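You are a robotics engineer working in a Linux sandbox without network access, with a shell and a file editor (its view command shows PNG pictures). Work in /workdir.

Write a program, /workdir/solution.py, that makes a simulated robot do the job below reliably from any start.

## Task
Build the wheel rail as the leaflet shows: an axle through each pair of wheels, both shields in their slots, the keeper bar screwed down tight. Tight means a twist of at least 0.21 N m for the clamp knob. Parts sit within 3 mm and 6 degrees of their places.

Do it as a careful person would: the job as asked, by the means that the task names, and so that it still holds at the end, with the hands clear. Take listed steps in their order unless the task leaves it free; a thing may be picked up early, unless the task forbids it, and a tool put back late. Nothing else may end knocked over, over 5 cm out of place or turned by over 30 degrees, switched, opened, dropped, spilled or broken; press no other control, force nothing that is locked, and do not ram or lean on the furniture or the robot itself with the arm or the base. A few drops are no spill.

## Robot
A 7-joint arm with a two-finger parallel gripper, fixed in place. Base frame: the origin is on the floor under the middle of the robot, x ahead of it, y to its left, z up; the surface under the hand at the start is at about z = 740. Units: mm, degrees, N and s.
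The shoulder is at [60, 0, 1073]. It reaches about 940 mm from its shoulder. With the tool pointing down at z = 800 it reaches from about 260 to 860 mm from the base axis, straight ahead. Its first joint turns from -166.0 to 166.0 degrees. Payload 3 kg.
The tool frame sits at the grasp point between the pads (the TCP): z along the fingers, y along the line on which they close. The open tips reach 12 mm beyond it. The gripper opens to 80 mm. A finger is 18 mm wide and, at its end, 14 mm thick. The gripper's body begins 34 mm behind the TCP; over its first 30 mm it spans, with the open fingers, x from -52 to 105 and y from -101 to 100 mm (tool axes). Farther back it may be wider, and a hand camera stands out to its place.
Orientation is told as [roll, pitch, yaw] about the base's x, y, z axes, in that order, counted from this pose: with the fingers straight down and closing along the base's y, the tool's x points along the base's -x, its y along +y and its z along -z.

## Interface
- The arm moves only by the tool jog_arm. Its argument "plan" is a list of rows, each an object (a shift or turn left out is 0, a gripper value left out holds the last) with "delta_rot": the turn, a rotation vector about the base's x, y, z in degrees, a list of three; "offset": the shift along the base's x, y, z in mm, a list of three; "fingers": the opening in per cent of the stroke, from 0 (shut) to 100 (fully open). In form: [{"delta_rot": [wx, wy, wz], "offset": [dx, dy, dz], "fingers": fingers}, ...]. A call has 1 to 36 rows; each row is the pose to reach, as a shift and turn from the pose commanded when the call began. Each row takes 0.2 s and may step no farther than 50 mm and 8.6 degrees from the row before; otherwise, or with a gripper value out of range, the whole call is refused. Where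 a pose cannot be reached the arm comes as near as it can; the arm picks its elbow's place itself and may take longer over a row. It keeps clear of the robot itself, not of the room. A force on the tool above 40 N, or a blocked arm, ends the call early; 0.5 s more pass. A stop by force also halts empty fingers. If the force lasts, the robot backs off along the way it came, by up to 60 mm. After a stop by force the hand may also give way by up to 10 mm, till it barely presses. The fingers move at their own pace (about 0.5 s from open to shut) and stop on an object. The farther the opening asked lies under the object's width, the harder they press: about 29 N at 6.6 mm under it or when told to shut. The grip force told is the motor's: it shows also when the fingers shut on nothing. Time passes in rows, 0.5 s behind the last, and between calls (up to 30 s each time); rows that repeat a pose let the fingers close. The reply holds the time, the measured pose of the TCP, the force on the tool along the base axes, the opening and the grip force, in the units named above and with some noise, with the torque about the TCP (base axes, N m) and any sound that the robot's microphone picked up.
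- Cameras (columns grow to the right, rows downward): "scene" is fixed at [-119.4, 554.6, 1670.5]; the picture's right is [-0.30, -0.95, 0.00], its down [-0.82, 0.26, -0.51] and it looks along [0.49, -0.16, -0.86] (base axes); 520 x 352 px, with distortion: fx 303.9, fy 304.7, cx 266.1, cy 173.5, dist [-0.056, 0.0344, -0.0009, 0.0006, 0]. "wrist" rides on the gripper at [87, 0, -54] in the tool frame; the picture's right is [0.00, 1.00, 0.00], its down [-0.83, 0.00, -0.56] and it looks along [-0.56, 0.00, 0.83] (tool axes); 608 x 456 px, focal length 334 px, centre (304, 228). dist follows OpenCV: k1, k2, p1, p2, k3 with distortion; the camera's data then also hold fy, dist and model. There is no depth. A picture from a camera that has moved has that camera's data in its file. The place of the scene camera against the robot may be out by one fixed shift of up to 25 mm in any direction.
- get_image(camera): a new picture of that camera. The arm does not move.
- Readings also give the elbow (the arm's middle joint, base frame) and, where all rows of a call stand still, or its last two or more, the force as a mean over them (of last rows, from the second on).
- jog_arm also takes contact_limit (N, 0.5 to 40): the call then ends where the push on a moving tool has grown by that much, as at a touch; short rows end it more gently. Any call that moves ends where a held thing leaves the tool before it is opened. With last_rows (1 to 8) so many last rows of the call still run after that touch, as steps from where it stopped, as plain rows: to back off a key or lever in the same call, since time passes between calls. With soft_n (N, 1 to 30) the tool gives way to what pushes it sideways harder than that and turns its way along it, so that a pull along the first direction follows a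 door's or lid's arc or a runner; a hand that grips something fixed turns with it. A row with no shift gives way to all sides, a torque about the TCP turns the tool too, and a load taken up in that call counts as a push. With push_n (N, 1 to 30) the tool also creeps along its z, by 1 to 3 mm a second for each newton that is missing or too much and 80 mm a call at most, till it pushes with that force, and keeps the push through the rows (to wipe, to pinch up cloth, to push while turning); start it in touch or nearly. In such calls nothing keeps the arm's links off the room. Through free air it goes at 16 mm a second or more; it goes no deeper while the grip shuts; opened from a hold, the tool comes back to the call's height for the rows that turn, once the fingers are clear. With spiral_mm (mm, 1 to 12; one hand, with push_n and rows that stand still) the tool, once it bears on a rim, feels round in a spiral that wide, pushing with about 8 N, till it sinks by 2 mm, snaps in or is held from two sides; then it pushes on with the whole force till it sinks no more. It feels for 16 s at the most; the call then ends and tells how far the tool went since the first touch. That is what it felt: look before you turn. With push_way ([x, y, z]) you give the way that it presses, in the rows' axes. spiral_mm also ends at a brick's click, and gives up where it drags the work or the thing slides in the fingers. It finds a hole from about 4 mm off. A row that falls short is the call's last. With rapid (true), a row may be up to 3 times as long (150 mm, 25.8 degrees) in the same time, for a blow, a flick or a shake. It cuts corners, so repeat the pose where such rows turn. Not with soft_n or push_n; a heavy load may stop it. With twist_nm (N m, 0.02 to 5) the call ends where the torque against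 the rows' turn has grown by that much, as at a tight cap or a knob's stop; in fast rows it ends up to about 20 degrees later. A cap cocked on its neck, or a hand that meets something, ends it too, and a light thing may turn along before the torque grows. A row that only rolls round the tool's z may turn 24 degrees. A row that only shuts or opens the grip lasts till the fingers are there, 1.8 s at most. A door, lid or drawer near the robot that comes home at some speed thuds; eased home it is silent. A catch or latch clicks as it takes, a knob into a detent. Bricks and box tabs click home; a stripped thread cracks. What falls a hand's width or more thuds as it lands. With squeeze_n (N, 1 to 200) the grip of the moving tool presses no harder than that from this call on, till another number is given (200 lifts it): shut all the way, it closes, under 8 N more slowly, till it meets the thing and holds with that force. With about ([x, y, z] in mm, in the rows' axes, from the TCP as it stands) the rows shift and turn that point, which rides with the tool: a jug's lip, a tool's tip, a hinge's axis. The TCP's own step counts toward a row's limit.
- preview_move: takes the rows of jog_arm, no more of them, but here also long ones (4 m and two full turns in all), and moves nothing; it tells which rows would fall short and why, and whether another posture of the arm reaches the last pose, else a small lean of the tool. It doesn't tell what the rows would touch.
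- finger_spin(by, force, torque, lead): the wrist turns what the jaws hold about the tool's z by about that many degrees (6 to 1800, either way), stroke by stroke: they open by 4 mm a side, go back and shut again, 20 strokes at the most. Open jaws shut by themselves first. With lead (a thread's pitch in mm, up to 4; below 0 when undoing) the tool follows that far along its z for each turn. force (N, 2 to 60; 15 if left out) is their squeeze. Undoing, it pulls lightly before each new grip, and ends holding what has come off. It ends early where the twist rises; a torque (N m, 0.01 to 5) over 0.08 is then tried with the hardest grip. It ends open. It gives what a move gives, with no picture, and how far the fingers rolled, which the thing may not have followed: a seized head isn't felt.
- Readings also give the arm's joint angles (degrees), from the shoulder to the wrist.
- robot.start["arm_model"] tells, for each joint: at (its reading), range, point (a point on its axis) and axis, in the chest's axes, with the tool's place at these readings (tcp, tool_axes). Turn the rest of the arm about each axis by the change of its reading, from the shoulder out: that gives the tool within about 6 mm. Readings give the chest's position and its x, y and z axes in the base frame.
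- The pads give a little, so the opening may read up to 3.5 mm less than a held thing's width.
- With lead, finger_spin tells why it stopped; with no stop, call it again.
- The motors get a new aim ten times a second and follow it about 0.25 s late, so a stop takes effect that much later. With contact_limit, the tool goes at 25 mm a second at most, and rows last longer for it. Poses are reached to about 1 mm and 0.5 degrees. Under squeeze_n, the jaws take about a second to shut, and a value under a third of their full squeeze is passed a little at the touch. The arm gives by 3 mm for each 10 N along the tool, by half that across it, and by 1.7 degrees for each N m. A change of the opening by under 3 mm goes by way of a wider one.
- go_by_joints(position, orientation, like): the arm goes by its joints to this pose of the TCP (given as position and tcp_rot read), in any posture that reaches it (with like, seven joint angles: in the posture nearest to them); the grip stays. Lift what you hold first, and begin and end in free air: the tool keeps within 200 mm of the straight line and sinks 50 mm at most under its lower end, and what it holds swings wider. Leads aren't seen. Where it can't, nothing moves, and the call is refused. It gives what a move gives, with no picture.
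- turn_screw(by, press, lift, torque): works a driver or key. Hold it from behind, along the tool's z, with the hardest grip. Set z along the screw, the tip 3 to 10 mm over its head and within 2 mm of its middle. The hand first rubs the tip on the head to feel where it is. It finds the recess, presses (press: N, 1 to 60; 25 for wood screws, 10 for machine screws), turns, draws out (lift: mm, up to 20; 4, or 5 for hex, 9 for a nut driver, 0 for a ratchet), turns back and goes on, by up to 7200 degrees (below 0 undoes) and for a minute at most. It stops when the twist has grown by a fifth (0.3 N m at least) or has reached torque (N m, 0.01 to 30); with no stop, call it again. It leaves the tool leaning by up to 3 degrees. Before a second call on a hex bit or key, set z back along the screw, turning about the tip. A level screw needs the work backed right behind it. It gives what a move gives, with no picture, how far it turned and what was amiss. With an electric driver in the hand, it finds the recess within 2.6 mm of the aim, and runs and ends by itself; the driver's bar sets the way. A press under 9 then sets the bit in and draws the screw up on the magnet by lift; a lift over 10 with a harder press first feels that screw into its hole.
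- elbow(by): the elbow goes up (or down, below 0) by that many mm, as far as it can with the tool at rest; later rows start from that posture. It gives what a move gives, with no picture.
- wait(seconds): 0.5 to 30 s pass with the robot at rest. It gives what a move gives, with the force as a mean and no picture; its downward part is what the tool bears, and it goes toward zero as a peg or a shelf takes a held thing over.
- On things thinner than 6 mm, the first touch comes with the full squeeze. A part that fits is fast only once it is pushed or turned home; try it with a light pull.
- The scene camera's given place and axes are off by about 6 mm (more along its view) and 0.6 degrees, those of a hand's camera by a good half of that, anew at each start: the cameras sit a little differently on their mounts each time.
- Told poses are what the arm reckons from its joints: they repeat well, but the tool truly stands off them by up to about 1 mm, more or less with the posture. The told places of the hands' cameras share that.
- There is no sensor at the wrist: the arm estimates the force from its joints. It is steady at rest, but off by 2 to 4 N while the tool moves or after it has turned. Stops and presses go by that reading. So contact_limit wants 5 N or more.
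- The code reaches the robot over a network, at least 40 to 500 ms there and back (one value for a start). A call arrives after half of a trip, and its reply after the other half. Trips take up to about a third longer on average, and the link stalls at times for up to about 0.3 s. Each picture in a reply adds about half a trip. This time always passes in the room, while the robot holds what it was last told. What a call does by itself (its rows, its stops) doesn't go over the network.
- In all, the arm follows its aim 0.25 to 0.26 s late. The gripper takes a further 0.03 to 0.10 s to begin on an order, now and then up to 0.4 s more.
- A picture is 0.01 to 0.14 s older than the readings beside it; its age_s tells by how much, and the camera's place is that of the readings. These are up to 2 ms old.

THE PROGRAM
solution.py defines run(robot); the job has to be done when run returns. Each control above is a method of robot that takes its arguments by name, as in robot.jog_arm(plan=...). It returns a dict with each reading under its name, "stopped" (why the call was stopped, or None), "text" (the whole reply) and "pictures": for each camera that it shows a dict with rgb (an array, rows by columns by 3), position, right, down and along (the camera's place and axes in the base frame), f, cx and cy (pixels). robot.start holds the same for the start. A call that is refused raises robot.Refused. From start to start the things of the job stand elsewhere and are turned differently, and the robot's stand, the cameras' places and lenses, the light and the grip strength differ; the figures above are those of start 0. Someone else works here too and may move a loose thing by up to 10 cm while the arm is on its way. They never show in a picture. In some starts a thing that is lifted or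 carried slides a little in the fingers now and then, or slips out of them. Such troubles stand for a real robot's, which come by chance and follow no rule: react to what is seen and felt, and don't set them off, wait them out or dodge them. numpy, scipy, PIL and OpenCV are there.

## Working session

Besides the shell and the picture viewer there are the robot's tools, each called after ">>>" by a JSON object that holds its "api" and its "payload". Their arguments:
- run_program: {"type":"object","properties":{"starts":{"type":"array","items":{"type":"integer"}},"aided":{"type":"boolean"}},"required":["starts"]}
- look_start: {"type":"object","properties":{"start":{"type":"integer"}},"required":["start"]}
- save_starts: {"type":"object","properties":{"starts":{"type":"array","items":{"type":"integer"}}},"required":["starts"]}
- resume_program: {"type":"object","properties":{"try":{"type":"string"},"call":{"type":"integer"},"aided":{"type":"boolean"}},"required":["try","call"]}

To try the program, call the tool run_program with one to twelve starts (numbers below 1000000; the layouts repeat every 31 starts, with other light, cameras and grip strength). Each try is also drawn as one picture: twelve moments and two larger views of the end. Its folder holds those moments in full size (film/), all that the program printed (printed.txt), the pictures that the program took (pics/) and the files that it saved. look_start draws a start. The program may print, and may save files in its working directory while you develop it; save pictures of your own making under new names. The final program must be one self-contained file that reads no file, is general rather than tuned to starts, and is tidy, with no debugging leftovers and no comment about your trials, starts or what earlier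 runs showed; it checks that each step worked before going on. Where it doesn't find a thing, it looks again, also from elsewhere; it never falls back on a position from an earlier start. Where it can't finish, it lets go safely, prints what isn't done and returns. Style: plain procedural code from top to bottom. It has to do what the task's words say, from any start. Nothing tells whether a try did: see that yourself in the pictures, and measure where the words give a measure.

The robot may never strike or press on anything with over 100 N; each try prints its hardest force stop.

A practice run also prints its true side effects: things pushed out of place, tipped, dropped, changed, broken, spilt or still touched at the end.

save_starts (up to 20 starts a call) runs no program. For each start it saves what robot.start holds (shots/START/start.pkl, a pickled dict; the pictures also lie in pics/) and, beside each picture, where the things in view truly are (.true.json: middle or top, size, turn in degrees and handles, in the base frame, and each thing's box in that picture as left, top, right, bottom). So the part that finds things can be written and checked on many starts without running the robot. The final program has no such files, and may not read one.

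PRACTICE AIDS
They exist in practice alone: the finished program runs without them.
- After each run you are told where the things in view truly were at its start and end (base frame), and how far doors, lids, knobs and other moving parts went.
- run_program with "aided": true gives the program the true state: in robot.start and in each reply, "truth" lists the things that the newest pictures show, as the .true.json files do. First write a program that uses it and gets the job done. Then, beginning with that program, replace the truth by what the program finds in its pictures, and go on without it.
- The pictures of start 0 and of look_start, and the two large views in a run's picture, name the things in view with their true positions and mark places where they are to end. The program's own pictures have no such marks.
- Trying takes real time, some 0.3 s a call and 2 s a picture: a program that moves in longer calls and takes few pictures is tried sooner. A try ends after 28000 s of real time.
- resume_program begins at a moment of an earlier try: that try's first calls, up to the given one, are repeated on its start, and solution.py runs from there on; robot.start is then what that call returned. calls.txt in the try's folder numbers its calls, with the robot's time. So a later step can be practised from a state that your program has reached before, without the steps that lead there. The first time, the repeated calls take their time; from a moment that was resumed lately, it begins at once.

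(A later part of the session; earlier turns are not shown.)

```bash
cd /workdir; cat src/d_find.py
```

```text
# ---------------------------------------------------------------- finding everything

# Stops from which to look over the bench: distance, bearing and sideways lean.
SURVEYS = (((450, 0, 0), (630, -32, -12), (630, -12, 0), (630, 12, 0), (630, 34, 12)),
           ((640, 55, 8), (660, 28, 0), (560, 0, 0), (660, -25, 0), (560, -42, -10), (430, -40, -8), (430, 50, 8)))
OUT_OF_SIGHT = pose(z=5000)
YAW_SPANS = {'axle board': 360, 'shield tray': 360, 'knob': 1}
RACKS = {'wheel': ('wheel tray', [pose(*slot) for slot in WHEEL_SLOTS]),
         'axle': ('axle board', [pose(*slot, yaw=90) for slot in AXLE_SLOTS]),
         'shield': ('shield tray', [pose(*slot) for slot in SHIELD_SLOTS]),
         'keeper': ('shield tray', [pose(0, 65, 5.2)]),
         'knob': ('shield tray', [pose(x, 55, 5.2) for x in (-140, 0, 140)])}


# How far a part may be from its seat, along the seat's axes, and yet be in it or on its way in.
PLAY = {'wheel': (4, 5, 4), 'axle': (60, 3, 3), 'shield': (3, 3, 3), 'keeper': (3, 3, 3), 'knob': (3, 3, 8)}


def begin(robot):
    THINGS.clear()
    note(robot.start)
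    wrist, scene = (robot.start['pictures'][name] for name in ('wrist', 'scene'))
    eye = pose(*wrist['position'])
    eye[:3, :3] = camera_axes(wrist)
    mount = inv(TOOL['pose']) @ eye
    spot = np.add(scene['position'], np.multiply(scene['along'], (BENCH_Z - scene['position'][2]) / scene['along'][2]))
    STATE.update({'robot': robot, 'aim': TOOL['pose'], 'told mount': mount, 'mount': mount,
                  'bench': BENCH_Z, 'bench middle': pose(*spot), 'bench length': np.inf,
                  'bearing': heading(spot - SHOULDER), 'mishaps': 0})


def survey(stops):
    views = []
    for radius, bearing, lean in stops:
        tool = tool_pose(radius, STATE['bearing'] + bearing, 1100, 0, lean, 20)
        if over_bench(tool):
            travel(tool, 80)
            views.append(snap())
            views[-1]['fingers'] += bodies(held())
    return views


def marks_of(thing):
    """The thing's own marks, and some on top of each part that it bears."""
    marks = list(SHAPES[thing['kind']]['marks'])
    for part in THINGS:
        if part['on'] is thing and not part['lost']:
            for colour, points in SHAPES[part['kind']]['marks']:
                top = points[points[:, 2] > points[:, 2].max() - 2]
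                marks.append((colour, apply(part['pose'], top[::len(top) // 10 + 1]) - 3 * UP))
    return [(colour, np.c_[points[:, :2], 4 * np.round(points[:, 2] / 4)]) for colour, points in marks]


def locate(thing, views):
    """Looks for a lost thing in the views, where it was last seen and wherever its colours show."""
    kind = thing['kind']
    alike = tuple(BOARD_TOPS) if kind == 'leaflet' else ('leaflet', kind)
    yaws = STATE['bearing'] - 180 + np.arange(0, YAW_SPANS.get(kind, 180), 3)
    height = -SHAPES[kind]['low'][2]
    guesses, fits = [thing['pose']], []
    for score, place in likely_places(marks_of(thing), views, bodies(things(*alike)), STATE['bench'] + height, yaws):
        if score > 0.5:
            if kind in GRIPS:
                place[2, 3] = floor_under(place) + height
            guesses.append(place)
    thing['lost'] = False
    for thing['pose'] in guesses:
        share = fit(thing, views, level(8, 30 if kind == 'knob' else 4))
        colour = colour_share(thing, views)
        if share > 0.3 and colour > 0.5:
            fits.append((share + colour, thing['pose']))
        log('locate', kind, share, colour, where(thing))  #DEV
    thing.update({'lost': not fits, 'least share': 0.3})
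    thing['pose'] = max(fits, key=lambda result: result[0], default=(0, guesses[0]))[1]


def righted(kind, place):
    """Of the poses in which a part fills the same room, the most upright one."""
    up = place[2, :3]
    if kind == 'wheel':
        return place @ pose(pitch=heading(up[[2, 0]]))
    if kind == 'axle':
        return place @ pose(roll=-heading(up[[2, 1]]))
    return place @ pose(roll=180) if kind == 'shield' and up[2] < 0 else place


def any_way(kind, shift):
    """The spread for a part that may lie in any way: so much at each of its ends."""
    half = (SHAPES[kind]['high'] - SHAPES[kind]['low']) / 2
    return np.r_[[shift] * 3, np.degrees(shift / np.sqrt(half @ half - half ** 2)).clip(0, 15)]


def free_slots(part):
    """The slots of the part's rack that no other part takes up, the nearest first."""
    rack, slots = RACKS[part['kind']]
    others = [inv(where(the(rack))) @ where(other) for other in things(part['kind'])
              if other is not part and known(other)]
    slots = [slot for slot in slots if all(norm((other - slot)[:3, 3]) > 25 for other in others)]
    return sorted(slots, key=lambda slot: distance_out(where(the(rack)) @ slot))


def can_rest(part):
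    """Whether the part, where it is taken to be, neither floats nor sticks in something."""
    body = bodies([part])
    gap = lowest_point(body) - STATE['bench']
    return gap > -3 and all_clear(body, [part], -2.5) and (gap < 4 or not all_clear(body, [part], 4))


def sits_in(part, seat, play=3.0):
    """Whether the part's ends and top are within the play of where the seat would have them."""
    size = SHAPES[part['kind']]['high'] * [part['kind'] != 'knob', 0, 1]
    points = grid(both(size[0]), 0, (0, size[2]))
    return any((abs(apply(inv(way) @ where(part), points) - points) < play).all() for way in ways_round(seat))


def locate_fallen(part, views, seats):
    """Looks for a part that may lie in any way, or in one of the seats. Returns whether two views show it."""
    kind, last = part['kind'], where(part)
    part['lost'] = True
    guesses = [place for score, place in likely_poses(kind, views) if score > 0.45]
    if kind == 'knob':
        middles = [pose(*apply(place, (0, 0, 14))) for place in guesses[:1]]
        guesses += [middle @ pose(roll=roll) @ pose(z=-14) for middle in middles for roll in (0, 180)]
        guesses = [place @ pose(yaw=yaw) for place in guesses for yaw in (0, 20, 40)]
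    guesses += [pose(*place[:2, 3], floor_under(place) - SHAPES[kind]['low'][2], heading(place[:3, 0]))
                for place in guesses[:2]]
    part.update({'lost': False, 'on': None})
    fits = []
    for part['pose'] in guesses + seats + [last]:
        for spread in (any_way(kind, 5), (20, 0.1, 0.1, 0.01, 0.01, 0.01), any_way(kind, 2)):
            share = fit(part, views, spread, part['pose'][:3, :3])
        part['pose'] = righted(kind, part['pose'])
        score = share * np.sqrt(colour_share(part, views))
        shown = sorted(len(visible_edges(part, view)[0]) for view in views)[-2]
        seated = any(sits_in(part, seat, PLAY[kind]) for seat in seats)
        if score > 0.45 and shown > 15 and (seated or can_rest(part)):
            fits.append((score, part['pose']))
        log('fallen', kind, share, colour_share(part, views), shown, seated or can_rest(part), part['pose'])  #DEV
    part.update({'pose': max(fits, key=lambda result: result[0], default=(0, last))[1], 'lost': not fits})
    return known(part)


def seek(part, seats):
    """Looks for a part that has fallen or been moved: round its last place, then all over the bench.
    Returns the views that show it."""
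    kind, views, tried = part['kind'], [], []
    rack = the(RACKS[kind][0])
    for stops in ((), ()) + SURVEYS:
        lose(part)
        views += survey(stops)
        for score, place in likely_poses(kind, views, 10) if views else [(1, where(part))]:
            if score > 0.4 and distance_out(place) < 920 and all(norm((place - p)[:2, 3]) > 60 for p in tried):
                tried.append(place)
                close = look_around(place)
                views += close
                for board in filter(known, things(*BOARD_TOPS)):
                    if sum(len(visible_edges(board, view)[0]) for view in close) > 500:
                        measure(board, close, level(5, 2))
                slots = [where(rack) @ slot for slot in free_slots(part)]
                if locate_fallen(part, close, seats + slots) and norm((where(part) - place)[:2, 3]) > 60:
                    close += look_around(where(part))
                    locate_fallen(part, close, seats + slots)
                if known(part):
                    for slot in slots:
                        if sits_in(part, slot, (12, 3, 3)):
                            set_place(part, slot @ pose(x=(inv(slot) @ where(part))[0, 3]), rack)
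                            part['fallen'] = False
                    log('sought', kind, part['fallen'], where(part))  #DEV
                    return close
    raise Blocked(f'the {kind} is nowhere to be seen')


def find(needed, views=()):
    """Finds lost things that stand upright, looking from more and more places till the needed ones are known."""
    views, standing = list(views), [thing for thing in THINGS if not thing['on'] and not thing['fallen']]
    for stops in SURVEYS[bool(views):] + ((),):
        for thing in standing:
            if thing['lost'] and views:
                locate(thing, views)
        missing = [thing['kind'] for thing in needed if not known(thing)]
        if not missing:
            return views
        for thing in standing:
            thing['lost'] |= not views
        views += survey(stops)
    raise Trouble(f'the {missing[0]} is nowhere to be seen')


def map_bench(views):
    """Notes the bench's ends, and bare spots on it, each with the room round it."""
    wood = np.uint8(plan_map(views, [uncovered(view, []) for view in views], 'wood', BENCH_Z) > 0.45)
    cells = grid(CELL_XS, CELL_YS, 0).reshape(*wood.shape, 3)
    top = cells[cv2.morphologyEx(wood, cv2.MORPH_OPEN, np.ones((9, 9))) > 0]
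    middle, (length, width), yaw = cv2.minAreaRect(np.float32(top[:, :2]))
    STATE['bench middle'] = pose(*middle, yaw=yaw + 90 * (width > length))
    STATE['bench length'] = max(length, width)
    room = CELL * cv2.distanceTransform(wood, cv2.DIST_L2, 3)
    spots = [(room[i, j], pose(*cells[i, j])) for i, j in 7 * np.argwhere(room[::7, ::7] > 42)]
    STATE['bare spots'] = [(room, spot) for room, spot in spots
                           if 380 < distance_out(spot) < 780 and over_bench(spot @ DOWN, 70)]
    log('bench', STATE['bench middle'], STATE['bench length'], len(STATE['bare spots']))  #DEV


def place_camera(views):
    """Measures the camera's place on the hand by the open fingers' pads, which are dark in all views."""
    views = [dict(view, tool=np.eye(4), fingers=[]) for view in views]
    brightest = np.max([view['rgb'].mean(axis=2) for view in views], axis=0)
    dark = cv2.morphologyEx(np.uint8(brightest < 0.45 * np.median(brightest)), cv2.MORPH_OPEN, np.ones((7, 7)))
    _, _, stats, blobs = cv2.connectedComponentsWithStats(dark)
    blobs = blobs[1:][stats[1:, cv2.CC_STAT_AREA] > 1500]
    if len(blobs) < 2:
        raise Trouble('the camera does not show the fingers')
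    middles = grid(2.8, both(43.6), -0.4)
    rows, sides = [], []
    for local, pixel in zip(apply(inv(STATE['mount']), middles), project(views[0], middles)[0]):
        slope = (blobs[norm(blobs - pixel, axis=1).argmin()] - views[0]['centre']) / views[0]['f']
        rows += list(np.c_[np.eye(2), -slope])
        sides += list(local[:2] - slope * local[2])
    STATE['mount'] = STATE['mount'] @ pose(*np.linalg.lstsq(rows, sides, rcond=None)[0])
    log('blobs', inv(STATE['told mount']) @ STATE['mount'])  #DEV
    for spread in (1.5, 0.8):
        pads = {'kind': 'open pads', 'pose': np.eye(4), 'on': None}
        share = fit(pads, views, np.array([0.5, 0.5, 1, 0.001, 0.001, 0.4]) * spread, STATE['mount'][:3, :3])
        STATE['mount'] = inv(pads['pose']) @ STATE['mount']
        log('pads', share, inv(STATE['told mount']) @ STATE['mount'])  #DEV


def aim_camera():
    """Measures the frame from several sides, and with it how the camera is turned on the hand."""
    frame = the('frame')
    views = [look_down_on(frame, 275)]
    fit(frame, views, level(8, 2))
    for x, y, z, yaw, pitch in ((-70, -20, 135, 25, 0), (90, -30, 120, 90, -15), (60, 0, 135, 180, 0)):
        tool = where(frame) @ pose(x, y, z, yaw, pitch) @ DOWN
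        if hand_fits(tool, 80, margin=5):
            travel(tool)
            views.append(snap())
    for scale in (1, 0.4):
        share = fit(frame, views, level(3 * scale, scale, 2 * scale, 0.03),
                    mount_spread=np.array([0.2, 0.2, 0.2, 1, 1, 1]) * scale)
        log('calibrate', share, where(frame), inv(STATE['told mount']) @ STATE['mount'])  #DEV
    if share < 0.35:
        raise Trouble('the frame does not show where it was seen')
    STATE['bench'] = where(frame)[2, 3]


def find_everything():
    for kind in ('frame', 'wheel tray', 'axle board', 'shield tray', 'leaflet', 'keeper', 'knob', 'knob'):
        add_thing(kind, OUT_OF_SIGHT)
    for kind in ('wheel', 'axle', 'shield'):
        for slot in RACKS[kind][1]:
            add_thing(kind, slot, the(RACKS[kind][0]))
    views = survey(SURVEYS[0])
    balance_colours(views)
    place_camera(views)
    map_bench(views)
    views = find(things(*BOARD_TOPS), views)
    aim_camera()
    for thing in THINGS:
        if known(thing) and not thing['on'] and thing['kind'] != 'frame':
            thing['pose'][2, 3] += STATE['bench'] - BENCH_Z
            loose = thing['kind'] in GRIPS
            share = fit(thing, views, level(8, 30 if thing['kind'] == 'knob' else 2, 7 if loose else 0.01))
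            log(thing['kind'], share, where(thing))  #DEV


def measure(thing, views, spread):
    """Measures the thing anew; where it doesn't show, it counts as lost."""
    before = where(thing)
    share = fit(thing, views, spread, before[:3, :3])
    log('measure', thing['kind'], share, colour_share(thing, views), inv(before) @ where(thing))  #DEV
    if share < thing['least share'] or colour_share(thing, views) < 0.3:
        set_place(thing, before, thing['on'])
        lose(thing)
        raise Trouble(f"the {thing['kind']} is not where it should be")
    thing['least share'] = np.clip(0.62 * share, 0.3, 0.45) if thing['kind'] in BOARD_TOPS else 0.3
```

```bash
cd /workdir; cat src/e_work.py | head -420
```

```text
# ---------------------------------------------------------------- taking and setting down

LEANS = (0, 10, -10, 18, -18, 25, -25, 32, -32)
ROCKS = (0, 2, -2, 4, -4, 8, -8, 13, -13, 19, -19)
KNOB_GRIP_Z = 22
# For each part: the width between the fingers, the tool's pose on it, and how unwelcome that grip is.
# From RELAY on, the part cannot be built in with the grip, only stood up within easy reach;
# from LAY on, it can only be laid down there.
RELAY, LAY = 1000, 2000
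GRIPS = {
    'wheel': [(20, pose(z=21), 0)]
    + [(55.5, pose(yaw=90, pitch=lean) @ pose(z=3), RELAY + 2 * abs(lean)) for lean in LEANS + (-40, 55)]
    + [(55.5, pose(yaw=90, pitch=lean) @ pose(z=3), LAY) for lean in (90, -90, 72, -72)],
    'axle': [(7.3, pose(x, pitch=lean), (RELAY + abs(x)) * bool(x or lean))
             for lean in LEANS[:5] for x in (0, 14, -14)],
    'shield': [(3.5, pose(z=20), 0), (3.5, pose(z=27), 100)],
    'keeper': [(16, pose(z=35), 0), (16, pose(z=42), 200)],
    'knob': [(25, pose(z=17, pitch=lean) @ pose(z=KNOB_GRIP_Z - 17), 0) for lean in LEANS]
    + [(25, pose(side * short, 0, KNOB_GRIP_Z, pitch=side * 36), short) for short in (8, 13) for side in SIDES]
    + [(25, pose(z=17, pitch=55) @ pose(z=5), RELAY), (25, pose(z=17, pitch=145) @ pose(z=5), LAY)],
}
# How the hand may swing with a grip, and how unwelcome that is: about a round part's axis, or so that
# the part rocks into line.
SWINGS = {
    'wheel': [(pose(pitch=spin), 0) for spin in (8, -8, *range(0, 360, 15))],
    'axle': [(pose(roll=lean), 0) for lean in LEANS],
    'shield': [(pose(roll=rock), 10 * abs(rock)) for rock in ROCKS[:5]],
    'keeper': [(pose(z=25, roll=rock) @ pose(z=-25), 10 * abs(rock)) for rock in ROCKS],
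    'knob': [(pose(z=17 + abs(rock) / 9, yaw=yaw, roll=rock) @ pose(z=-17), 10 * np.hypot(yaw, rock))
             for rock in (0, 7, -7, 13, -13, 19, -19) for yaw in (0, 15, -15)],
}


def ways_round(place, step=180):
    return [place @ pose(yaw=yaw) for yaw in range(0, 360, step)]


def lean_of(tool):
    return tilt(tool @ DOWN)


def best_grip(part, lying, most=np.inf):
    """The handiest grip on the part, as it lies, that the arm reaches and the hand has room for; else None."""
    kind, choices = part['kind'], []
    ways = ways_round(lying, 60 if kind == 'knob' else 180)
    for (width, on_part, dislike), (swing, effort), way in product(GRIPS[kind], SWINGS[kind], ways):
        tool = way @ swing @ on_part @ DOWN
        if dislike < most and lean_of(tool) < 53:
            roll = wrap(heading(-tool[:3, 0]) - heading(tool[:3, 3] - SHOULDER) - 50)
            choices.append((dislike + effort + lean_of(tool) + abs(roll) / 50, width, tool, way @ swing))
    floor = floor_under(lying)
    for cost, width, tool, place in sorted(choices, key=lambda choice: choice[0]):
        for room in (14, 7) if within_reach(tool) else ():
            lift = max(0, floor + 0.8 - lowest_point(finger_bodies(tool, width + room)))
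            low = moved(tool, UP * lift)
            above = low @ pose(z=-42 if width > 50 else -22)
            if lift < 10 and all(hand_fits(step, width + room, [part])
                                 for step in [low, above] + line(above, raised(above), 40)):
                return {'tool': low, 'above': above, 'place': place, 'width': width, 'opening': width + room,
                        'final': cost < RELAY and not (kind == 'axle' and part['fallen'])}
    return None


def plan_grip(part):
    grip = best_grip(part, where(part))
    if grip is None:
        raise Blocked(f"the hand cannot get at the {part['kind']}")
    return grip


def measure_lying(part, views):
    """Measures a part that is to be taken, and first the rack that it lies in."""
    spread = {'knob': (8, 8, 8, 1, 1, 30), 'keeper': (8, 8, 6, 2, 2, 1.5)}.get(part['kind'], level(4, 2, 0.3))
    if part['on']:
        measure(part['on'], views, level(6, 2))
    elif len(views) == 1:
        spread = level(8, spread[5], 6 * (part['kind'] == 'keeper') + 0.01)
    measure(part, views, any_way(part['kind'], 4) if part['fallen'] else spread)


def take(part, views):
    """Measures the part and grips it. Returns whether the grip will do to build it in."""
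    kind = part['kind']
    if kind in ('shield', 'keeper', 'knob'):
        views = views + [look_down_on(part)]
        measure_lying(part, views)
    grip = plan_grip(part)
    travel(raised(grip['above']), 80 if kind == 'axle' else grip['opening'])
    measure_lying(part, views + [snap()])
    grip = plan_grip(part)
    if norm(turn_between(STATE['aim'], grip['above'])) > 7:
        travel(raised(grip['above']))
    path = line(STATE['aim'], grip['above'], 30) + [grip['above']]
    follow(path, [grip['opening']] * len(path))
    if not feel(grip['tool'], 9) and height_over(grip['tool']) > 2:
        move(grip['above'])
        lose(part)
        raise Trouble(f'the fingers met something on the way to the {kind}')
    off = apply(inv(TOOL['pose']), grip['tool'][:3, 3])
    if grip['width'] > 50:
        set_fingers(0, squeeze_n=7)
    set_fingers(0, squeeze_n=200)
    log('gripped', kind, STATE['opening'], off, tool_numbers(grip['tool']), grip['final'])  #DEV
    if abs(STATE['opening'] - grip['width']) > 2:
        set_fingers(grip['opening'])
        lose(part)
        raise Trouble(f'the fingers did not get the {kind}')
    part.update({'on': TOOL, 'pose': pose(off[0], 0, off[2]) @ inv(grip['tool']) @ grip['place'],
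                 'width': STATE['opening'], 'fallen': False})
    if kind == 'axle':
        fit(part, [snap()], (6, 0.3, 0.3, 0.001, 0.3, 0.3), TOOL['pose'][:3, :3])
        log('axle at', part['pose'])  #DEV
    move(moved(STATE['aim'], UP * 20), 10)
    return grip['final']


def holding(part, place):
    """The tool's pose with which the held part is at that place."""
    return place @ inv(part['pose'])


def best_way_round(part, place, roll):
    """Of the two equal poses at a place, the one that suits the wrist best; None if there is no room."""
    if not all_clear([(SHAPES[part['kind']], place)], [thing for thing in THINGS if not thing['fallen']], 0):
        return None
    places = [p for p in ways_round(place) if hand_fits(moved(holding(part, p), UP * 4), part['width'] + 5)]
    return min(places, key=lambda p: abs(tool_numbers(holding(part, p))[3] - roll), default=None)


def measure_held(part, view):
    """Measures how the part sits in the fingers, where it may have slid."""
    spread = {'wheel': (0.1, 0.5, 3, 0.3, 6, 0.3) if part['width'] > 50 else (6, 0.5, 4, 0.3, 0.001, 0.3),
              'axle': (0.1, 0.5, 1.5, 0.001, 2, 0.3), 'keeper': (0.01, 0.5, 3, 0.1, 3, 0.2),
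              'knob': (3, 0.5, 3, 0.3, 0.3, 0.5)}[part['kind']]
    gripped, fits = part['pose'], []
    for slide in (0, 3, 6, 9, 12):
        part['pose'] = moved(gripped, -slide * TOOL['pose'][2, :3])
        fits.append((fit(part, [view], spread, TOOL['pose'][:3, :3]) - 0.05 * (slide > 0), part['pose']))
    share, part['pose'] = max(fits, key=lambda result: result[0])
    log('held', part['kind'], share, (part['pose'] - gripped)[:3, 3], turn_between(gripped, part['pose']), np.array([f[0] for f in fits]))  #DEV
    if share < 0.3:
        part['pose'] = gripped
    return share >= 0.3


def bring_over(part, support, seat, roll=90):
    """Carries the part over a seat, measures it and the support, and returns the tool's goal."""
    place = best_way_round(part, where(support) @ seat, roll)
    if place is None:
        raise Trouble(f"the hand has no room to put the {part['kind']} in")
    seat = inv(where(support)) @ place
    travel(raised(holding(part, place)))
    view = snap()
    if part['kind'] != 'shield' and not measure_held(part, view) and support is the('frame'):
        raise Trouble(f"the {part['kind']} sits askew in the fingers")
    measure(support, [view], level(5, 2))
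    return holding(part, where(support) @ seat)


def height_over(goal):
    return (TOOL['pose'] - goal)[2, 3]


def feel_for_rim(goal, rim):
    """Rests the held shield beside its slots, which levels it in the fingers, and returns the
    height over the goal at which it does rest there."""
    beside = goal @ pose(y=5 * np.sign((goal - where(the('frame')))[:3, 3] @ goal[:3, 1]))
    move(moved(beside, UP * (rim + 14)))
    if feel(moved(beside, UP * (rim - 12)), step=2):
        raise Trouble('the shield does not meet the posts')
    log('rim', height_over(goal) - rim)  #DEV
    rim = height_over(goal)
    move(moved(beside, UP * (rim + 3)))
    return rim


def lower_into(goal, rim, depth, stir=0.0):
    """Lowers the held part to the tool's goal, through an opening whose rim it meets so far above that.
    Where it stops short, it circles under a light push, ever wider. Returns whether it got in so deep."""
    move(moved(goal, UP * (rim + 3)))
    log('entry', inv(goal) @ TOOL['pose'])  #DEV
    for radius in (stir, 1.2, 2, 3):
        if radius:
            top = min(height_over(goal), rim + 0.5)
            follow([moved(goal, radius * min(1, 0.4 + t) * turn(UP * 1440 * t)[:, 0] + UP * (top - 0.5 - 3.5 * t))
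                    for t in np.linspace(0, 1, 25)], contact_limit=14)
        feel(moved(goal, -UP))
        log('lowered', radius, height_over(goal))  #DEV
        if height_over(goal) < max(rim - depth, 1.5):
            return True
    return False


def let_go(part, on, room=5):
    set_place(part, where(part), on)
    follow([raised(STATE['aim'], TOOL['pose'][2, 3])] * 3, [None, None, part['width'] + room])


def set_in_rack(part):
    """Puts the held part into the nearest free slot of its rack. Returns whether one took it."""
    kind, roll = part['kind'], tool_numbers(TOOL['pose'])[3]
    rack = the(RACKS[kind][0])
    for slot in free_slots(part):
        place = best_way_round(part, where(rack) @ slot, roll)
        if place is not None and lean_of(holding(part, place)) < 38:
            goal = bring_over(part, rack, slot, roll)
            rim = feel_for_rim(goal, 16) if kind == 'shield' else 9 if kind == 'wheel' else 5
            if lower_into(goal, rim, {'wheel': 6, 'shield': 12}.get(kind, 2), 1.8 * (kind == 'shield')):
                let_go(part, rack, 10)
                part['pose'] = slot
                return True
    return False


def resting_places(part):
    """Places on the bench for the held part: standing, or else lying where it can be had to be stood up."""
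    shape, roll = SHAPES[part['kind']], tool_numbers(TOOL['pose'])[3]
    spots = sorted(STATE['bare spots'], key=lambda spot: norm((spot[1] - TOOL['pose'])[:2, 3]) / 20 - min(spot[0], 90))
    for lie, (_, spot) in product((pose(), pose(roll=90), pose(pitch=90)), spots[:40]):
        for yaw in range(0, 360, 20):
            place = spot @ pose(z=STATE['bench'] - lowest_point([(shape, lie)]), yaw=yaw) @ lie
            place = best_way_round(part, place, roll)
            if place is not None and lean_of(holding(part, place)) < 60 and all_clear([(shape, place)], [part], 25):
                if tilt(lie) == 0 or best_grip(part, place, LAY):
                    yield place
                break


def set_on_bench(part):
    """Sets the held part on a bare spot of the bench. Returns whether there was one."""
    place = next(resting_places(part), None)
    if place is None:
        return False
    travel(raised(holding(part, place)))
    measure_held(part, snap())
    move(moved(holding(part, place), UP * 30))
    feel(moved(holding(part, place), -UP * 4))
    let_go(part, None, 10)
    lose(part)
    return True


def set_down(part):
    if not (set_in_rack(part) or part['kind'] != 'shield' and set_on_bench(part)):
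        raise Trouble(f"there is no place to set the {part['kind']} down")


# ---------------------------------------------------------------- wheels, shields and keeper

def leave_in_frame(part, room=5):
    part['placed'] = True
    let_go(part, the('frame'), room)


def put_wheel(wheel, seat):
    if not lower_into(bring_over(wheel, the('frame'), seat @ pose(z=1.5)), 33, 24):
        raise Trouble('the wheel does not go into its cradle')
    leave_in_frame(wheel)


def put_shield(shield, seat):
    """The ribs stop the fingers, so the shield slides the last bit by itself."""
    goal = bring_over(shield, the('frame'), seat @ pose(z=8.5))
    if not lower_into(goal, feel_for_rim(goal, 19.9), 17, stir=1.8):
        raise Trouble('the shield does not go into its slots')
    leave_in_frame(shield)


def put_keeper(keeper, seat):
    """The wheels stop the fingers, so the keeper slides the last bit by itself."""
    if not lower_into(bring_over(keeper, the('frame'), seat @ pose(z=8)), 7.3, 4, stir=1.5):
        raise Trouble('the keeper does not go over the studs')
    leave_in_frame(keeper, 3.5)


def check_seated(part, seat):
    """Looks whether the part sits in its seat; if not, it is to be taken again."""
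    kind = part['kind']
    if kind == 'wheel' and norm((STATE['aim'] - where(part))[:2, 3]) < 10:
        move(raised(STATE['aim']))
        view = snap()
    else:
        view = look_down_on(the('frame'), 275)
    part['pose'] = seat
    measure(the('frame'), [view], level(5, 2))
    measure(part, [view], level(4, 2, 4) if kind == 'wheel' else (2, 2, 4, 0.5, 1, 0.5))
    if not sits_in(part, where(the('frame')) @ seat, PLAY[kind]):
        lose(part)
        raise Trouble(f'the {kind} is not in its seat')
    part['pose'] = seat


# ---------------------------------------------------------------- axles

NUDGES = ((0, 0), (0, -1), (1.2, 0), (-1.2, 0), (0, 1), (2.4, -0.5), (-2.4, -0.5), (0, -2), (0, 2))
RIB_STOP = 50


def plan_axle(axle, seat):
    """Where the axle starts, in the frame's axes: from either side, its tail lifted if need be."""
    frame = where(the('frame'))
    for lift, home in product((0, 3, 5), ways_round(seat)):
        start = home @ pose(x=34, pitch=-lift) @ pose(x=46)
        place = best_way_round(axle, frame @ start, 0)
        if place is not None and all_clear([(SHAPES['axle'], place)], things('frame', 'wheel', 'axle'), 1):
            return inv(frame) @ place, lift
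    raise Trouble('there is no room beside the frame to push the axle in')


def axle_home(axle, seat):
    """The axle's seat, with its x towards the side that the axle comes from."""
    return max(ways_round(where(the('frame')) @ seat), key=lambda home: (inv(home) @ where(axle))[0, 3])


def slide_axle(axle, home, lift=0):
    """Slides the held axle in till the fingers are at the rib, shifting it a little where it catches.
    Returns whether it went in."""
    start = STATE['aim']
    flat = moved(start, 0, home[:3, 1] * lift)
    on_axle = apply(flat, axle['pose'][:3, 3] * [0, 1, 1])
    end = moved(flat, apply(home, (RIB_STOP, 0, 0)) - on_axle)
    for aside, up in NUDGES:
        nudge = home[:3, 1] * aside + UP * up
        if lift:
            feel(moved(start, nudge - home[:3, 0] * 12), 12)
        feel(moved(end, nudge), 12)
        short = (TOOL['pose'] - end)[:3, 3] @ home[:3, 0]
        log('axle in', aside, up, short)  #DEV
        if short < 3:
            return True
        move(start if lift else moved(end, home[:3, 0] * (short + 5)), 5)
    return False


def put_axle(axle, seat):
    gripped, (start, lift) = axle['pose'], plan_axle(axle, seat)
    goal = bring_over(axle, the('frame'), start, 0)
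    if not sits_in(axle, TOOL['pose'] @ gripped, 2):
        raise Trouble('the axle has slid in the fingers')
    move(moved(goal, UP * 13))
    feel(goal)
    if not slide_axle(axle, axle_home(axle, seat), lift):
        move(goal, 5)
        raise Trouble('the axle does not go into the first wheel')
    leave_in_frame(axle, 8)


def push_axle_home(axle, seat):
    """Takes the axle by its tail to lead it through the second wheel, then pushes on its end."""
    home = axle_home(axle, seat)
    facing = min(ways_round(home), key=lambda way: abs(tool_numbers(way @ DOWN)[3] - tool_numbers(STATE['aim'])[3]))

    def at(distance, up=0):
        return moved(facing @ DOWN, home[:3, 0] * distance + UP * up)

    def out(place):
        return (inv(home) @ place)[0, 3]

    tail = out(where(axle)) + 46
    approach(at(max(tail - 14, RIB_STOP)), 15)
    if tail > 70:
        set_fingers(0)
        if abs(STATE['opening'] - axle['width']) > 2:
            lose(axle)
            raise Trouble("the fingers did not get the axle's tail")
        axle['on'], axle['pose'] = TOOL, inv(at(tail - 14)) @ home @ pose(x=tail - 46)
        if not slide_axle(axle, home):
            axle['placed'] = False
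            move(at(113), 5)
            raise Trouble('the axle does not go into the second wheel')
        let_go(axle, the('frame'), 8)
    move(at(out(where(axle)) + 60))
    set_fingers(0)
    feel(at(54.8, 2), 15)
    short = out(TOOL['pose']) - 54.8
    log('axle home', short)  #DEV
    set_place(axle, home @ pose(x=short), the('frame'))
    move(at(59 + short, 2))
    if short > 1.5:
        raise Trouble('the axle does not go home')


# ---------------------------------------------------------------- knobs

THREAD_PITCH = 1.0
THREAD_LENGTH = 6.1


def put_knob(knob, seat):
    if not lower_into(bring_over(knob, the('frame'), seat @ pose(z=THREAD_LENGTH, yaw=30), 120), 5.2, 2.7):
        raise Trouble('the knob does not go onto its stud')
    place = STATE['aim'] @ knob['pose']
    follow([holding(knob, place @ pose(yaw=-angle)) for angle in np.linspace(7.5, 60, 8)])
    knob['strokes'] = 1
    leave_in_frame(knob, 12)


def tighten_knob(knob, seat):
    """Turns the knob home in sixths of a turn, as wider strokes would meet the keeper's leg.
    It is tight when it stands against the full grip, so that its lobes force the jaws apart."""
    tools = [place @ DOWN for place in ways_round(where(the('frame')) @ seat @ pose(z=KNOB_GRIP_Z, yaw=30))]
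    start = min(tools, key=lambda tool: abs(tool_numbers(tool)[3] - 120))

    def at(*angles):
        gap = max(0, THREAD_LENGTH - THREAD_PITCH * knob['strokes'] / 6)
        return [moved(start, UP * gap, -UP * angle) for angle in angles]

    new_grip, openings = (60, 60, 40, 20, 0, 0, 0), [None] + [37] * 5 + [0]
    approach(at(60)[0], 37)
    if 'FAST' in globals(): return  #DEV
    while knob['strokes'] + 3 <= 6 * (THREAD_LENGTH - 0.8) / THREAD_PITCH:
        knob['strokes'] += 3
        follow(3 * at(*new_grip, 20, 40, 60), 3 * (openings + [0] * 3))
        log('spun', knob['strokes'], STATE['opening'])  #DEV
        if abs(STATE['opening'] - knob['width']) > 1.2:
            break
    tight = False
    while not tight and knob['strokes'] < 70 and STATE['opening'] > 20:
        knob['strokes'] += 1
```

```bash
cd /workdir; cat src/e_work.py | tail -n +421; cat src/z_dev.py; cat dev/inject.py; cat dev/fast.py; cat dev/build.py; cat dev/ev.sh
```

```text
        follow(at(*new_grip), openings)
        for angle in (20, 40, 60):
            before = STATE['opening']
            follow(at(angle - 13, angle - 6, angle))
            log('turned', knob['strokes'], angle, STATE['opening'], STATE['reply']['torque'][2])  #DEV
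            tight = STATE['opening'] > max(before + 0.4, knob['width'] + 1.2)
            if tight:
                break
    let_go(knob, the('frame'), 12)
    log('released', STATE['reply']['torque'][2])  #DEV
    knob['pose'] = seat
    view = look_down_on(knob, 200)
    measure(the('frame'), [view], level(5, 2))
    measure(knob, [view], level(1.5, 30, 7))
    if not tight:
        knob.update({'strokes': 40, 'placed': (knob['pose'] - seat)[2, 3] < THREAD_LENGTH - 1})
        raise Trouble('the knob does not get tight')


# ---------------------------------------------------------------- the job

STEPS = ([('wheel', pose(x, y, 43.3), put_wheel, check_seated) for x in STATIONS for y in (19.8, -19.8)]
         + [('axle', pose(x, 0, 44.4, yaw=-90), put_axle, push_axle_home) for x in STATIONS]
         + [('shield', pose(0, y, 35), put_shield, check_seated) for y in (50.55, -50.55)]
         + [('keeper', pose(z=28.7), put_keeper, check_seated)]
         + [('knob', pose(x, 0, 33.2), put_knob, tighten_knob) for x in both(STUD_X)])


def do_step(robot, kind, seat, put, finish):
    """Builds one part in, going on after any trouble from the state that it left. Returns whether it is in."""
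    frame, rack = the('frame'), the(RACKS[kind][0])
    parts = sorted((thing for thing in things(kind) if not thing['placed']),
                   key=lambda thing: (not known(thing), distance_out(where(thing))))
    for attempt in range(12):
        part = parts[0]
        try:
            find([frame, rack])
            if held() and (kind == 'axle' or attempt % 2 == 0):
                set_down(part)
            views = seek(part, [where(frame) @ seat]) if part['lost'] or part['fallen'] else []
            if views and sits_in(part, where(frame) @ seat, PLAY[kind]):
                set_place(part, where(part), frame)
                part.update({'placed': True, 'fallen': False})
            if not part['placed']:
                if not held() and not take(part, views):
                    set_down(part)
                    continue
                put(part, seat)
            finish(part, seat)
            return True
        except (Trouble, robot.Refused) as trouble:
            print(f'Trouble: {trouble}.')
            log('TROUBLE', trouble, TOOL['pose'], STATE['opening']); snap()  #DEV
            if isinstance(trouble, Blocked) and not held() and not part['placed']:
                parts.remove(part)
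            if not parts or STATE['mishaps'] > 5:
                break
    return False


def clear_hand(robot):
    """Sets down what the hand may hold, and lifts it clear of the work."""
    for part in held():
        try:
            set_down(part)
        except (Trouble, robot.Refused):
            set_place(part, where(part), None)
            feel(moved(STATE['aim'], UP * (STATE['bench'] - STATE['aim'][2, 3])))
            set_fingers(part['width'] + 10)
    move(raised(STATE['aim'], 960))


def run(robot):
    done = 0
    try:
        if 'RESUME' in globals(): done = resume(robot)  #DEV
        begin(robot)
        find_everything()
        while done < len(STEPS) and do_step(robot, *STEPS[done]):
            done += 1
            log('==== DONE', done, STEPS[done - 1][0])  #DEV
        clear_hand(robot)
    except (Trouble, robot.Refused) as trouble:
        print(f'Trouble: {trouble}.')
    missing = [step[0] for step in STEPS[done:]]
    print('Not built in: ' + ', '.join(missing) if missing else 'The wheel rail is built.')

import pickle as _pk, time as _tm
_N = [0]
def _f(a):
    if isinstance(a, np.ndarray):
        if a.shape == (4, 4): a = np.r_[a[:3, 3], Rotation.from_matrix(a[:3, :3]).as_euler('xyz', degrees=True)]
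        return '[' + ' '.join('%.2f' % x if abs(x) < 10 else '%.1f' % x for x in a) + ']'
    return '%.2f' % a if isinstance(a, (float, np.floating)) else str(a)
def log(*a):
    s = '%.0f ' % STATE['reply']['clock'] + ' '.join(map(_f, a))
    open('log.txt', 'a').write(s + '\n')
def trace(n, options, miss, miss_turn):
    r = STATE['reply']
    extra = [l for l in r['text'].split('\n') if l.split(':')[0] not in ('clock','position','tcp_rot','ft_force','torque','opening','grip_force','joint angles','elbow','chest position','chest axes',"joints allow a turn about the tool's z of") and 'mean f' not in l]
    log('    .', n, options or '', TOOL['pose'][:3, 3], miss, miss_turn, r['ft_force'], r['torque'][2], r['opening'], r['grip_force'], [int(q) for q in r['joint angles']], extra or '')
def keep(tool):
    _N[0] += 1
    log('  pic', _N[0])
    _pk.dump({'tool': tool, 'opening': STATE['opening'], 'state': {k: v for k, v in STATE.items() if k not in ('robot', 'reply', 'views')}, 'things': THINGS, 'TOOL': TOOL}, open('v%03d.pkl' % _N[0], 'wb'))
def resume(robot):
    import base64
    d = _pk.loads(base64.b64decode(RESUME))
    STATE.update(d['state']); THINGS[:] = d['things']; STATE['robot'] = robot
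    for t in THINGS:
        if t['on'] and t['on']['id'] == -1: t['on'] = TOOL
    note(robot.jog_arm(plan=[{}]))
    for t in THINGS: t.setdefault('placed', t.get('done', False)); t.setdefault('least share', 0.3)
    globals().update(begin=lambda r: 0, find_everything=lambda: 0)
    return globals().get('DONE', sum(t['placed'] for t in THINGS))

FAST = 1
_real_step = do_step
class _Dropper:
    def __init__(s, robot): s.r = robot; s.armed = None
    def __getattr__(s, n): return getattr(s.r, n)
    def jog_arm(s, plan, **o):
        if s.armed is not None and held() and len(plan) > 5 and not o:
            k = min(s.armed, len(plan) - 3); s.armed = None; w = held()[0]['width']
            rows = [dict(r, fingers=0 if i <= k else (w + 6) / .8) for i, r in enumerate(plan[:k + 3])]
            s.r.jog_arm(plan=rows); s.r.wait(seconds=0.5)
            rep = s.r.jog_arm(plan=[{'fingers': 0}] * 2)
            log('INJECTED', k)
            return dict(rep, stopped='left the tool')
        return s.r.jog_arm(plan=plan, **o)
def run(robot):
    robot = _Dropper(robot)
    begin(robot); find_everything()
    rng = np.random.default_rng(int(STATE['reply']['position'][0] * 10) + SEED)
    for i in WHICH:
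        robot.armed = int(rng.choice(ROWS)) if i in DROP else None
        ok = do_step(robot, *STEPS[i])
        log('==== DONE' if ok else '==== FAILED', i, STEPS[i][0])
        if not ok: print('FAILED', i); clear_hand(robot)
    clear_hand(robot)
FAST=1
import glob,sys,re
final='final' in sys.argv
s=''.join(open(f).read() for f in sorted(glob.glob('/workdir/src/*.py')) if not(final and 'z_dev' in f))
if final: s=''.join(l for l in s.splitlines(True) if '#DEV' not in l)
for a in sys.argv[1:]:
    if a.endswith('.py'): s+=open(a).read()
open('/workdir/solution.py','w').write(s);compile(s,'s','exec');print(len(s.splitlines()))
grep "sought\|TROUBLE\|gripped\|====\|INJ\|leant" $1/log.txt | cut -c1-${2:-120}
```

```bash
cd /workdir; ls runs | tail -12; sh dev/ev.sh runs/023_start11 140; cat dev/lib.py; cat dev/resume.py; cat dev/ed.py; nproc
```

```text
020_start9
021_start10
021_start12
021_start16
021_start2
022_start10
022_start12
022_start16
022_start2
023_start11
023_start22
023_start24
41 gripped wheel 19.80 [0.30 0.16 -0.05] [583.4 81.8 800.9 57.7 -0.00 0.00] True
52 ==== DONE 0 wheel
60 gripped wheel 19.80 [0.25 -0.17 0.14] [634.7 88.5 800.9 51.0 -0.00 0.00] True
72 ==== DONE 1 wheel
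79 gripped wheel 19.80 [-0.20 -0.25 0.14] [636.7 78.8 800.9 60.6 -0.00 0.00] True
90 ==== DONE 2 wheel
98 gripped wheel 19.80 [0.22 0.05 0.14] [683.9 85.3 800.9 54.2 -0.00 0.00] True
110 ==== DONE 3 wheel
120 gripped axle 6.90 [0.32 0.05 0.16] [606.5 26.0 766.8 9.27 0.00 0.00] True
122 INJECTED 3
127 TROUBLE the axle has slipped out of the fingers [593.2 335.4 882.2 -180.0 0.00 -141.2] 0.00
143 sought axle False [604.1 264.9 766.8 0.00 0.00 35.5]
154 gripped axle 6.70 [0.39 -0.14 0.48] [605.2 25.9 766.9 9.43 0.00 0.00] True
179 ==== DONE 8 axle
188 gripped axle 6.90 [0.35 0.56 0.57] [615.4 21.9 766.8 14.0 0.00 0.00] True
190 INJECTED 5
195 TROUBLE the axle has slipped out of the fingers [526.8 370.1 882.3 -179.8 -0.20 -134.2] 0.00
213 sought axle True [566.7 325.3 745.4 0.00 0.07 43.3]
224 gripped axle 6.40 [-0.10 -0.19 0.22] [602.1 32.7 753.8 10.6 1.61 0.46] False
239 gripped axle 6.90 [-0.01 -0.23 -0.44] [606.2 26.0 766.8 9.64 0.00 0.00] True
262 ==== DONE 9 axle
271 gripped axle 6.90 [0.23 0.06 0.26] [627.0 18.1 766.8 17.3 0.00 0.00] True
273 INJECTED 2
278 TROUBLE the axle has slipped out of the fingers [636.3 231.5 881.9 180.0 0.00 -141.9] 0.00
284 sought axle False [656.0 194.3 766.8 0.00 0.00 35.5]
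294 gripped axle 6.90 [0.24 -0.07 0.29] [626.6 18.1 766.8 17.1 -0.00 0.00] True
309 TROUBLE the fingers did not get the axle's tail [445.4 434.9 785.0 -179.7 -0.10 -123.8] 0.00
352 TROUBLE a place to look at is out of reach [94.7 793.8 948.7 179.8 0.00 -92.1] 79.80
366 gripped axle 6.90 [-0.19 -0.17 -0.43] [642.8 14.4 766.8 21.0 -0.00 0.00] True
400 TROUBLE the axle does not go into the first wheel [446.1 436.0 780.8 179.9 -0.30 -124.0] 7.10
403 TROUBLE the axle has slipped out of the fingers [492.1 399.3 880.3 179.7 -0.60 -129.2] 0.00
410 sought axle True [447.2 420.5 752.8 0.00 8.93 -132.1]
420 TROUBLE the fingers met something on the way to the axle [444.8 418.2 776.0 -178.7 9.30 -132.6] 21.20
428 sought axle True [446.8 420.6 752.4 0.00 9.64 -132.1]
438 TROUBLE the fingers met something on the way to the axle [444.1 418.0 775.1 179.6 9.60 -132.2] 21.40
446 sought axle True [446.8 420.6 752.6 -0.00 9.55 -132.3]
456 TROUBLE the fingers met something on the way to the axle [444.1 417.6 776.3 -177.8 9.60 -132.5] 21.40
464 sought axle True [446.7 420.5 752.0 0.00 9.34 -132.1]
474 TROUBLE the fingers met something on the way to the axle [443.8 417.9 775.8 179.8 9.60 -132.1] 20.90
481 sought axle True [432.3 440.2 753.1 -0.00 -10.5 50.3]
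492 TROUBLE the fingers met something on the way to the axle [429.2 437.7 776.0 -179.3 10.5 -129.6] 21.20
499 sought axle True [446.8 421.0 752.2 0.00 9.48 -132.0]
509 TROUBLE the fingers met something on the way to the axle [443.0 418.5 777.6 -175.3 9.60 -132.1] 21.60
517 sought axle True [446.7 420.7 752.1 0.00 9.32 -132.2]
526 TROUBLE the fingers met something on the way to the axle [443.3 418.6 775.9 -178.2 9.30 -132.2] 21.40
526 ==== FAILED 10 axle
561 sought axle True [447.3 421.1 753.1 0.00 9.29 -132.1]
571 TROUBLE the fingers met something on the way to the axle [443.7 419.2 776.7 -178.2 9.10 -132.1] 21.40
578 sought axle True [432.3 439.9 752.2 0.00 -11.7 50.9]
588 TROUBLE the fingers met something on the way to the axle [428.9 435.8 775.7 -179.8 11.0 -129.8] 21.40
596 sought axle True [432.0 439.8 752.9 0.00 10.5 -129.6]
606 TROUBLE the fingers met something on the way to the axle [428.1 436.8 776.8 -178.4 10.5 -129.6] 21.60
613 sought axle True [447.7 421.9 752.4 0.00 9.57 -132.2]
623 TROUBLE the fingers met something on the way to the axle [444.3 419.9 777.4 -175.9 9.90 -132.3] 21.40
630 sought axle True [432.4 440.0 753.1 0.00 10.8 -129.5]
640 TROUBLE the fingers met something on the way to the axle [429.9 436.4 776.8 177.4 10.8 -129.8] 21.20
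648 sought axle True [432.4 439.8 752.8 0.00 10.6 -129.4]
658 TROUBLE the fingers met something on the way to the axle [429.6 436.5 775.7 179.7 10.5 -129.6] 21.40
665 sought axle True [448.5 423.0 752.5 -0.00 -10.1 47.7]
676 TROUBLE the fingers met something on the way to the axle [444.8 420.0 775.8 179.0 9.80 -132.2] 21.40
683 sought axle True [432.5 440.2 752.3 0.00 11.2 -129.2]
693 TROUBLE the fingers met something on the way to the axle [429.5 436.1 775.4 -180.0 11.0 -129.7] 21.40
700 sought axle True [450.0 423.8 751.2 0.00 11.7 -131.6]
711 TROUBLE the fingers met something on the way to the axle [445.7 419.3 776.4 -179.0 11.7 -131.6] 21.60
718 sought axle True [432.7 440.0 752.7 -0.00 11.0 -129.3]
728 TROUBLE the fingers met something on the way to the axle [428.8 435.7 775.5 179.5 11.4 -129.9] 21.40
735 sought axle True [449.7 424.4 752.8 0.00 10.2 -132.6]
745 TROUBLE the fingers met something on the way to the axle [446.3 422.6 777.4 -176.3 10.4 -132.9] 21.20
753 sought axle True [450.1 424.6 752.5 0.00 10.1 -132.6]
763 TROUBLE the fingers met something on the way to the axle [447.8 422.0 776.6 -178.3 10.1 -132.9] 21.40
763 ==== FAILED 11 axle
import pickle,time,glob,sys
t0=time.time()
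for f in sorted(glob.glob('/workdir/src/[a-y]_*.py')): exec(compile(open(f).read(),f,'exec'))
np.set_printoptions(precision=2,suppress=True,linewidth=170)
def old(path,corr=True):
    d=pickle.load(open(path,'rb'));p=d['pic']
    N=np.eye(4);a=np.radians(34.2);N[:3,:3]=np.array([[0,1,0],[-np.cos(a),0,-np.sin(a)],[-np.sin(a),0,np.cos(a)]]).T;N[:3,3]=86.6,0,-53.6
    T=np.eye(4);T[:3,:3]=Rotation.from_matrix(np.array([p['right'],p['down'],p['along']]).T).as_matrix()@N[:3,:3].T;T[:3,3]=d['p']
    STATE.setdefault('mount',N@moved(np.eye(4),[-1.66,2.92,-.46],[.34,.1,-.09]) if corr else N);STATE.setdefault('finger margin',1 if corr else 5)
    v=make_view(p,T,d['opening']);v['truth']=d['truth'];return v
def ps(m): return np.r_[m[:3,3],Rotation.from_matrix(m[:3,:3]).as_euler('xyz',degrees=True)]
def draw(view,things=None,sc=2,crop=None,fingers=False):
    im=cv2.resize((255*(view['rgb'][:,:,::-1]/255)**.75).astype('B'),None,fx=sc,fy=sc,interpolation=cv2.INTER_CUBIC)
    px=[visible_edges(t,view)[1] for t in (THINGS if things is None else things)]
    if fingers:
        for s,p in view['fingers']:
            P=apply(p,s['edges'][:,0]);px.append(project(view,P[~hidden(P,camera(view)[:3,3],view['fingers'])])[0])
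    for x,y in np.vstack(px+[np.zeros((0,2))]): cv2.circle(im,(int((x+.5)*sc),int((y+.5)*sc)),int(sc>=2),(255,0,255),-1)
    im=im[::-1,::-1]
    if crop: im=im[int(crop[1]*sc):int(crop[3]*sc),int(crop[0]*sc):int(crop[2]*sc)]
    return im
def mont(ims,cols,out='a'):
    h=max(i.shape[0] for i in ims);w=max(i.shape[1] for i in ims)
    ims=[cv2.copyMakeBorder(np.ascontiguousarray(i),0,h-i.shape[0],0,w-i.shape[1],0) for i in ims]
    while len(ims)%cols: ims.append(ims[0]*0)
    cv2.imwrite('/workdir/view/'+out+'.png',np.vstack([np.hstack(ims[i:i+cols]) for i in range(0,len(ims),cols)]))
def tune(kind,build,par,pairs,steps=(1,.4,.15),spread=None,axes=None):
    """pairs: (thing, views). coordinate search on sizes"""
    def score(p,w):
        SHAPES[kind]=make_shape(build(**p),step=1.2);s=[]
        for t,vs in pairs:
            for u,_ in pairs: u['lost']=u.get('solo') and u is not t
            for v in vs:
                P,q,n=visible_edges(t,v)
                if len(P): g=edge_profiles(v,q,n,3);k=np.exp(-.5*(np.arange(-6,7)/2/w)**2);s.append(np.sqrt(g+3)@k/k.sum())
        return np.concatenate(s).mean()
    for st,w in zip(steps,(1.2,.6,.3)):
        for rep in range(2):
            score(par,w)
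            if spread:
                for t,vs in pairs:
                    for u,_ in pairs: u['lost']=u.get('solo') and u is not t
                    t['share']=fit(t,vs,spread)
            b=score(par,w)
            for k in par:
                for d in (st,-st):
                    n=0
                    while n<5 and (s:=score({**par,k:par[k]+d},w))>b: b=s;par[k]+=d;n+=1
                    if n: break
    score(par,w);print(kind,{k:round(v,2) for k,v in par.items()})
    for t,_ in pairs: print('  ',ps(t['pose']),round(t.get('share',0),2))
import json,os
def load(run,n,state=True):
    run=glob.glob(f'/workdir/runs/{run}')[0]
    d=pickle.load(open(f'{run}/v{n:03d}.pkl','rb'))
    fs=sorted(glob.glob(run+'/pics/*_wrist.png'));fs=[f for f in fs if not os.path.basename(f).startswith('000')]
    v=make_view({'rgb':cv2.imread(fs[n-1])[:,:,::-1],'f':333.8,'cx':304,'cy':228},d['tool'],d['opening'])
    if state:
        STATE.clear();STATE.update(d['state']);THINGS[:]=d['things'];TOOL['pose']=d['TOOL']['pose']
        for t in THINGS:
            if t['on'] and t['on']['id']==-1: t['on']=TOOL
    return v
def log(*a): print(*[ps(x) if getattr(x,'shape',0)==(4,4) else round(x,2) if isinstance(x,float) else x for x in a])
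def full(run,n):
    vs=[load(run,m) for m in range(1,6)];v=load(run,n)
    if 'bench length' not in STATE: map_bench(vs)
    for t in THINGS: t.setdefault('fallen',False);t.setdefault('placed',False)
    return v
"""python dev/resume.py 014_start19 PIC [extra.py] -> builds solution.py, prints the call number"""
import sys,base64,os
run,n=sys.argv[1],int(sys.argv[2])
open('/tmp/res.py','w').write('RESUME=%r\n'%base64.b64encode(open(f'/workdir/runs/{run}/v{n:03d}.pkl','rb').read()))
os.system('python /workdir/dev/build.py /tmp/res.py '+' '.join(sys.argv[3:]))
import glob
L=[l for l in open(f'/workdir/runs/{run}/calls.txt') if 'get_image' in l and 'scene' not in l]
t=float([l for l in open(f'/workdir/runs/{run}/log.txt') if l.strip().endswith(f'pic {n}')][0].split()[0])
print(min(L,key=lambda l:abs(float(l.split()[1])-t)))
def sub(*pairs):
    import glob
    for a,b in zip(pairs[::2],pairs[1::2]):
        key=a[0] if isinstance(a,tuple) else a
        hits=[f for f in sorted(glob.glob('/workdir/src/*.py')) for _ in range(open(f).read().count(key))]
        if len(hits)!=1: print('!! SKIPPED',len(hits),key[:70]);continue
        s=open(hits[0]).read()
        if isinstance(a,tuple):
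            i=s.index(a[0]);j=s.index(a[1],i+1) if a[1] else len(s);s=s[:i]+b+s[j:]
        else: s=s.replace(a,b)
        open(hits[0],'w').write(s)
2
```

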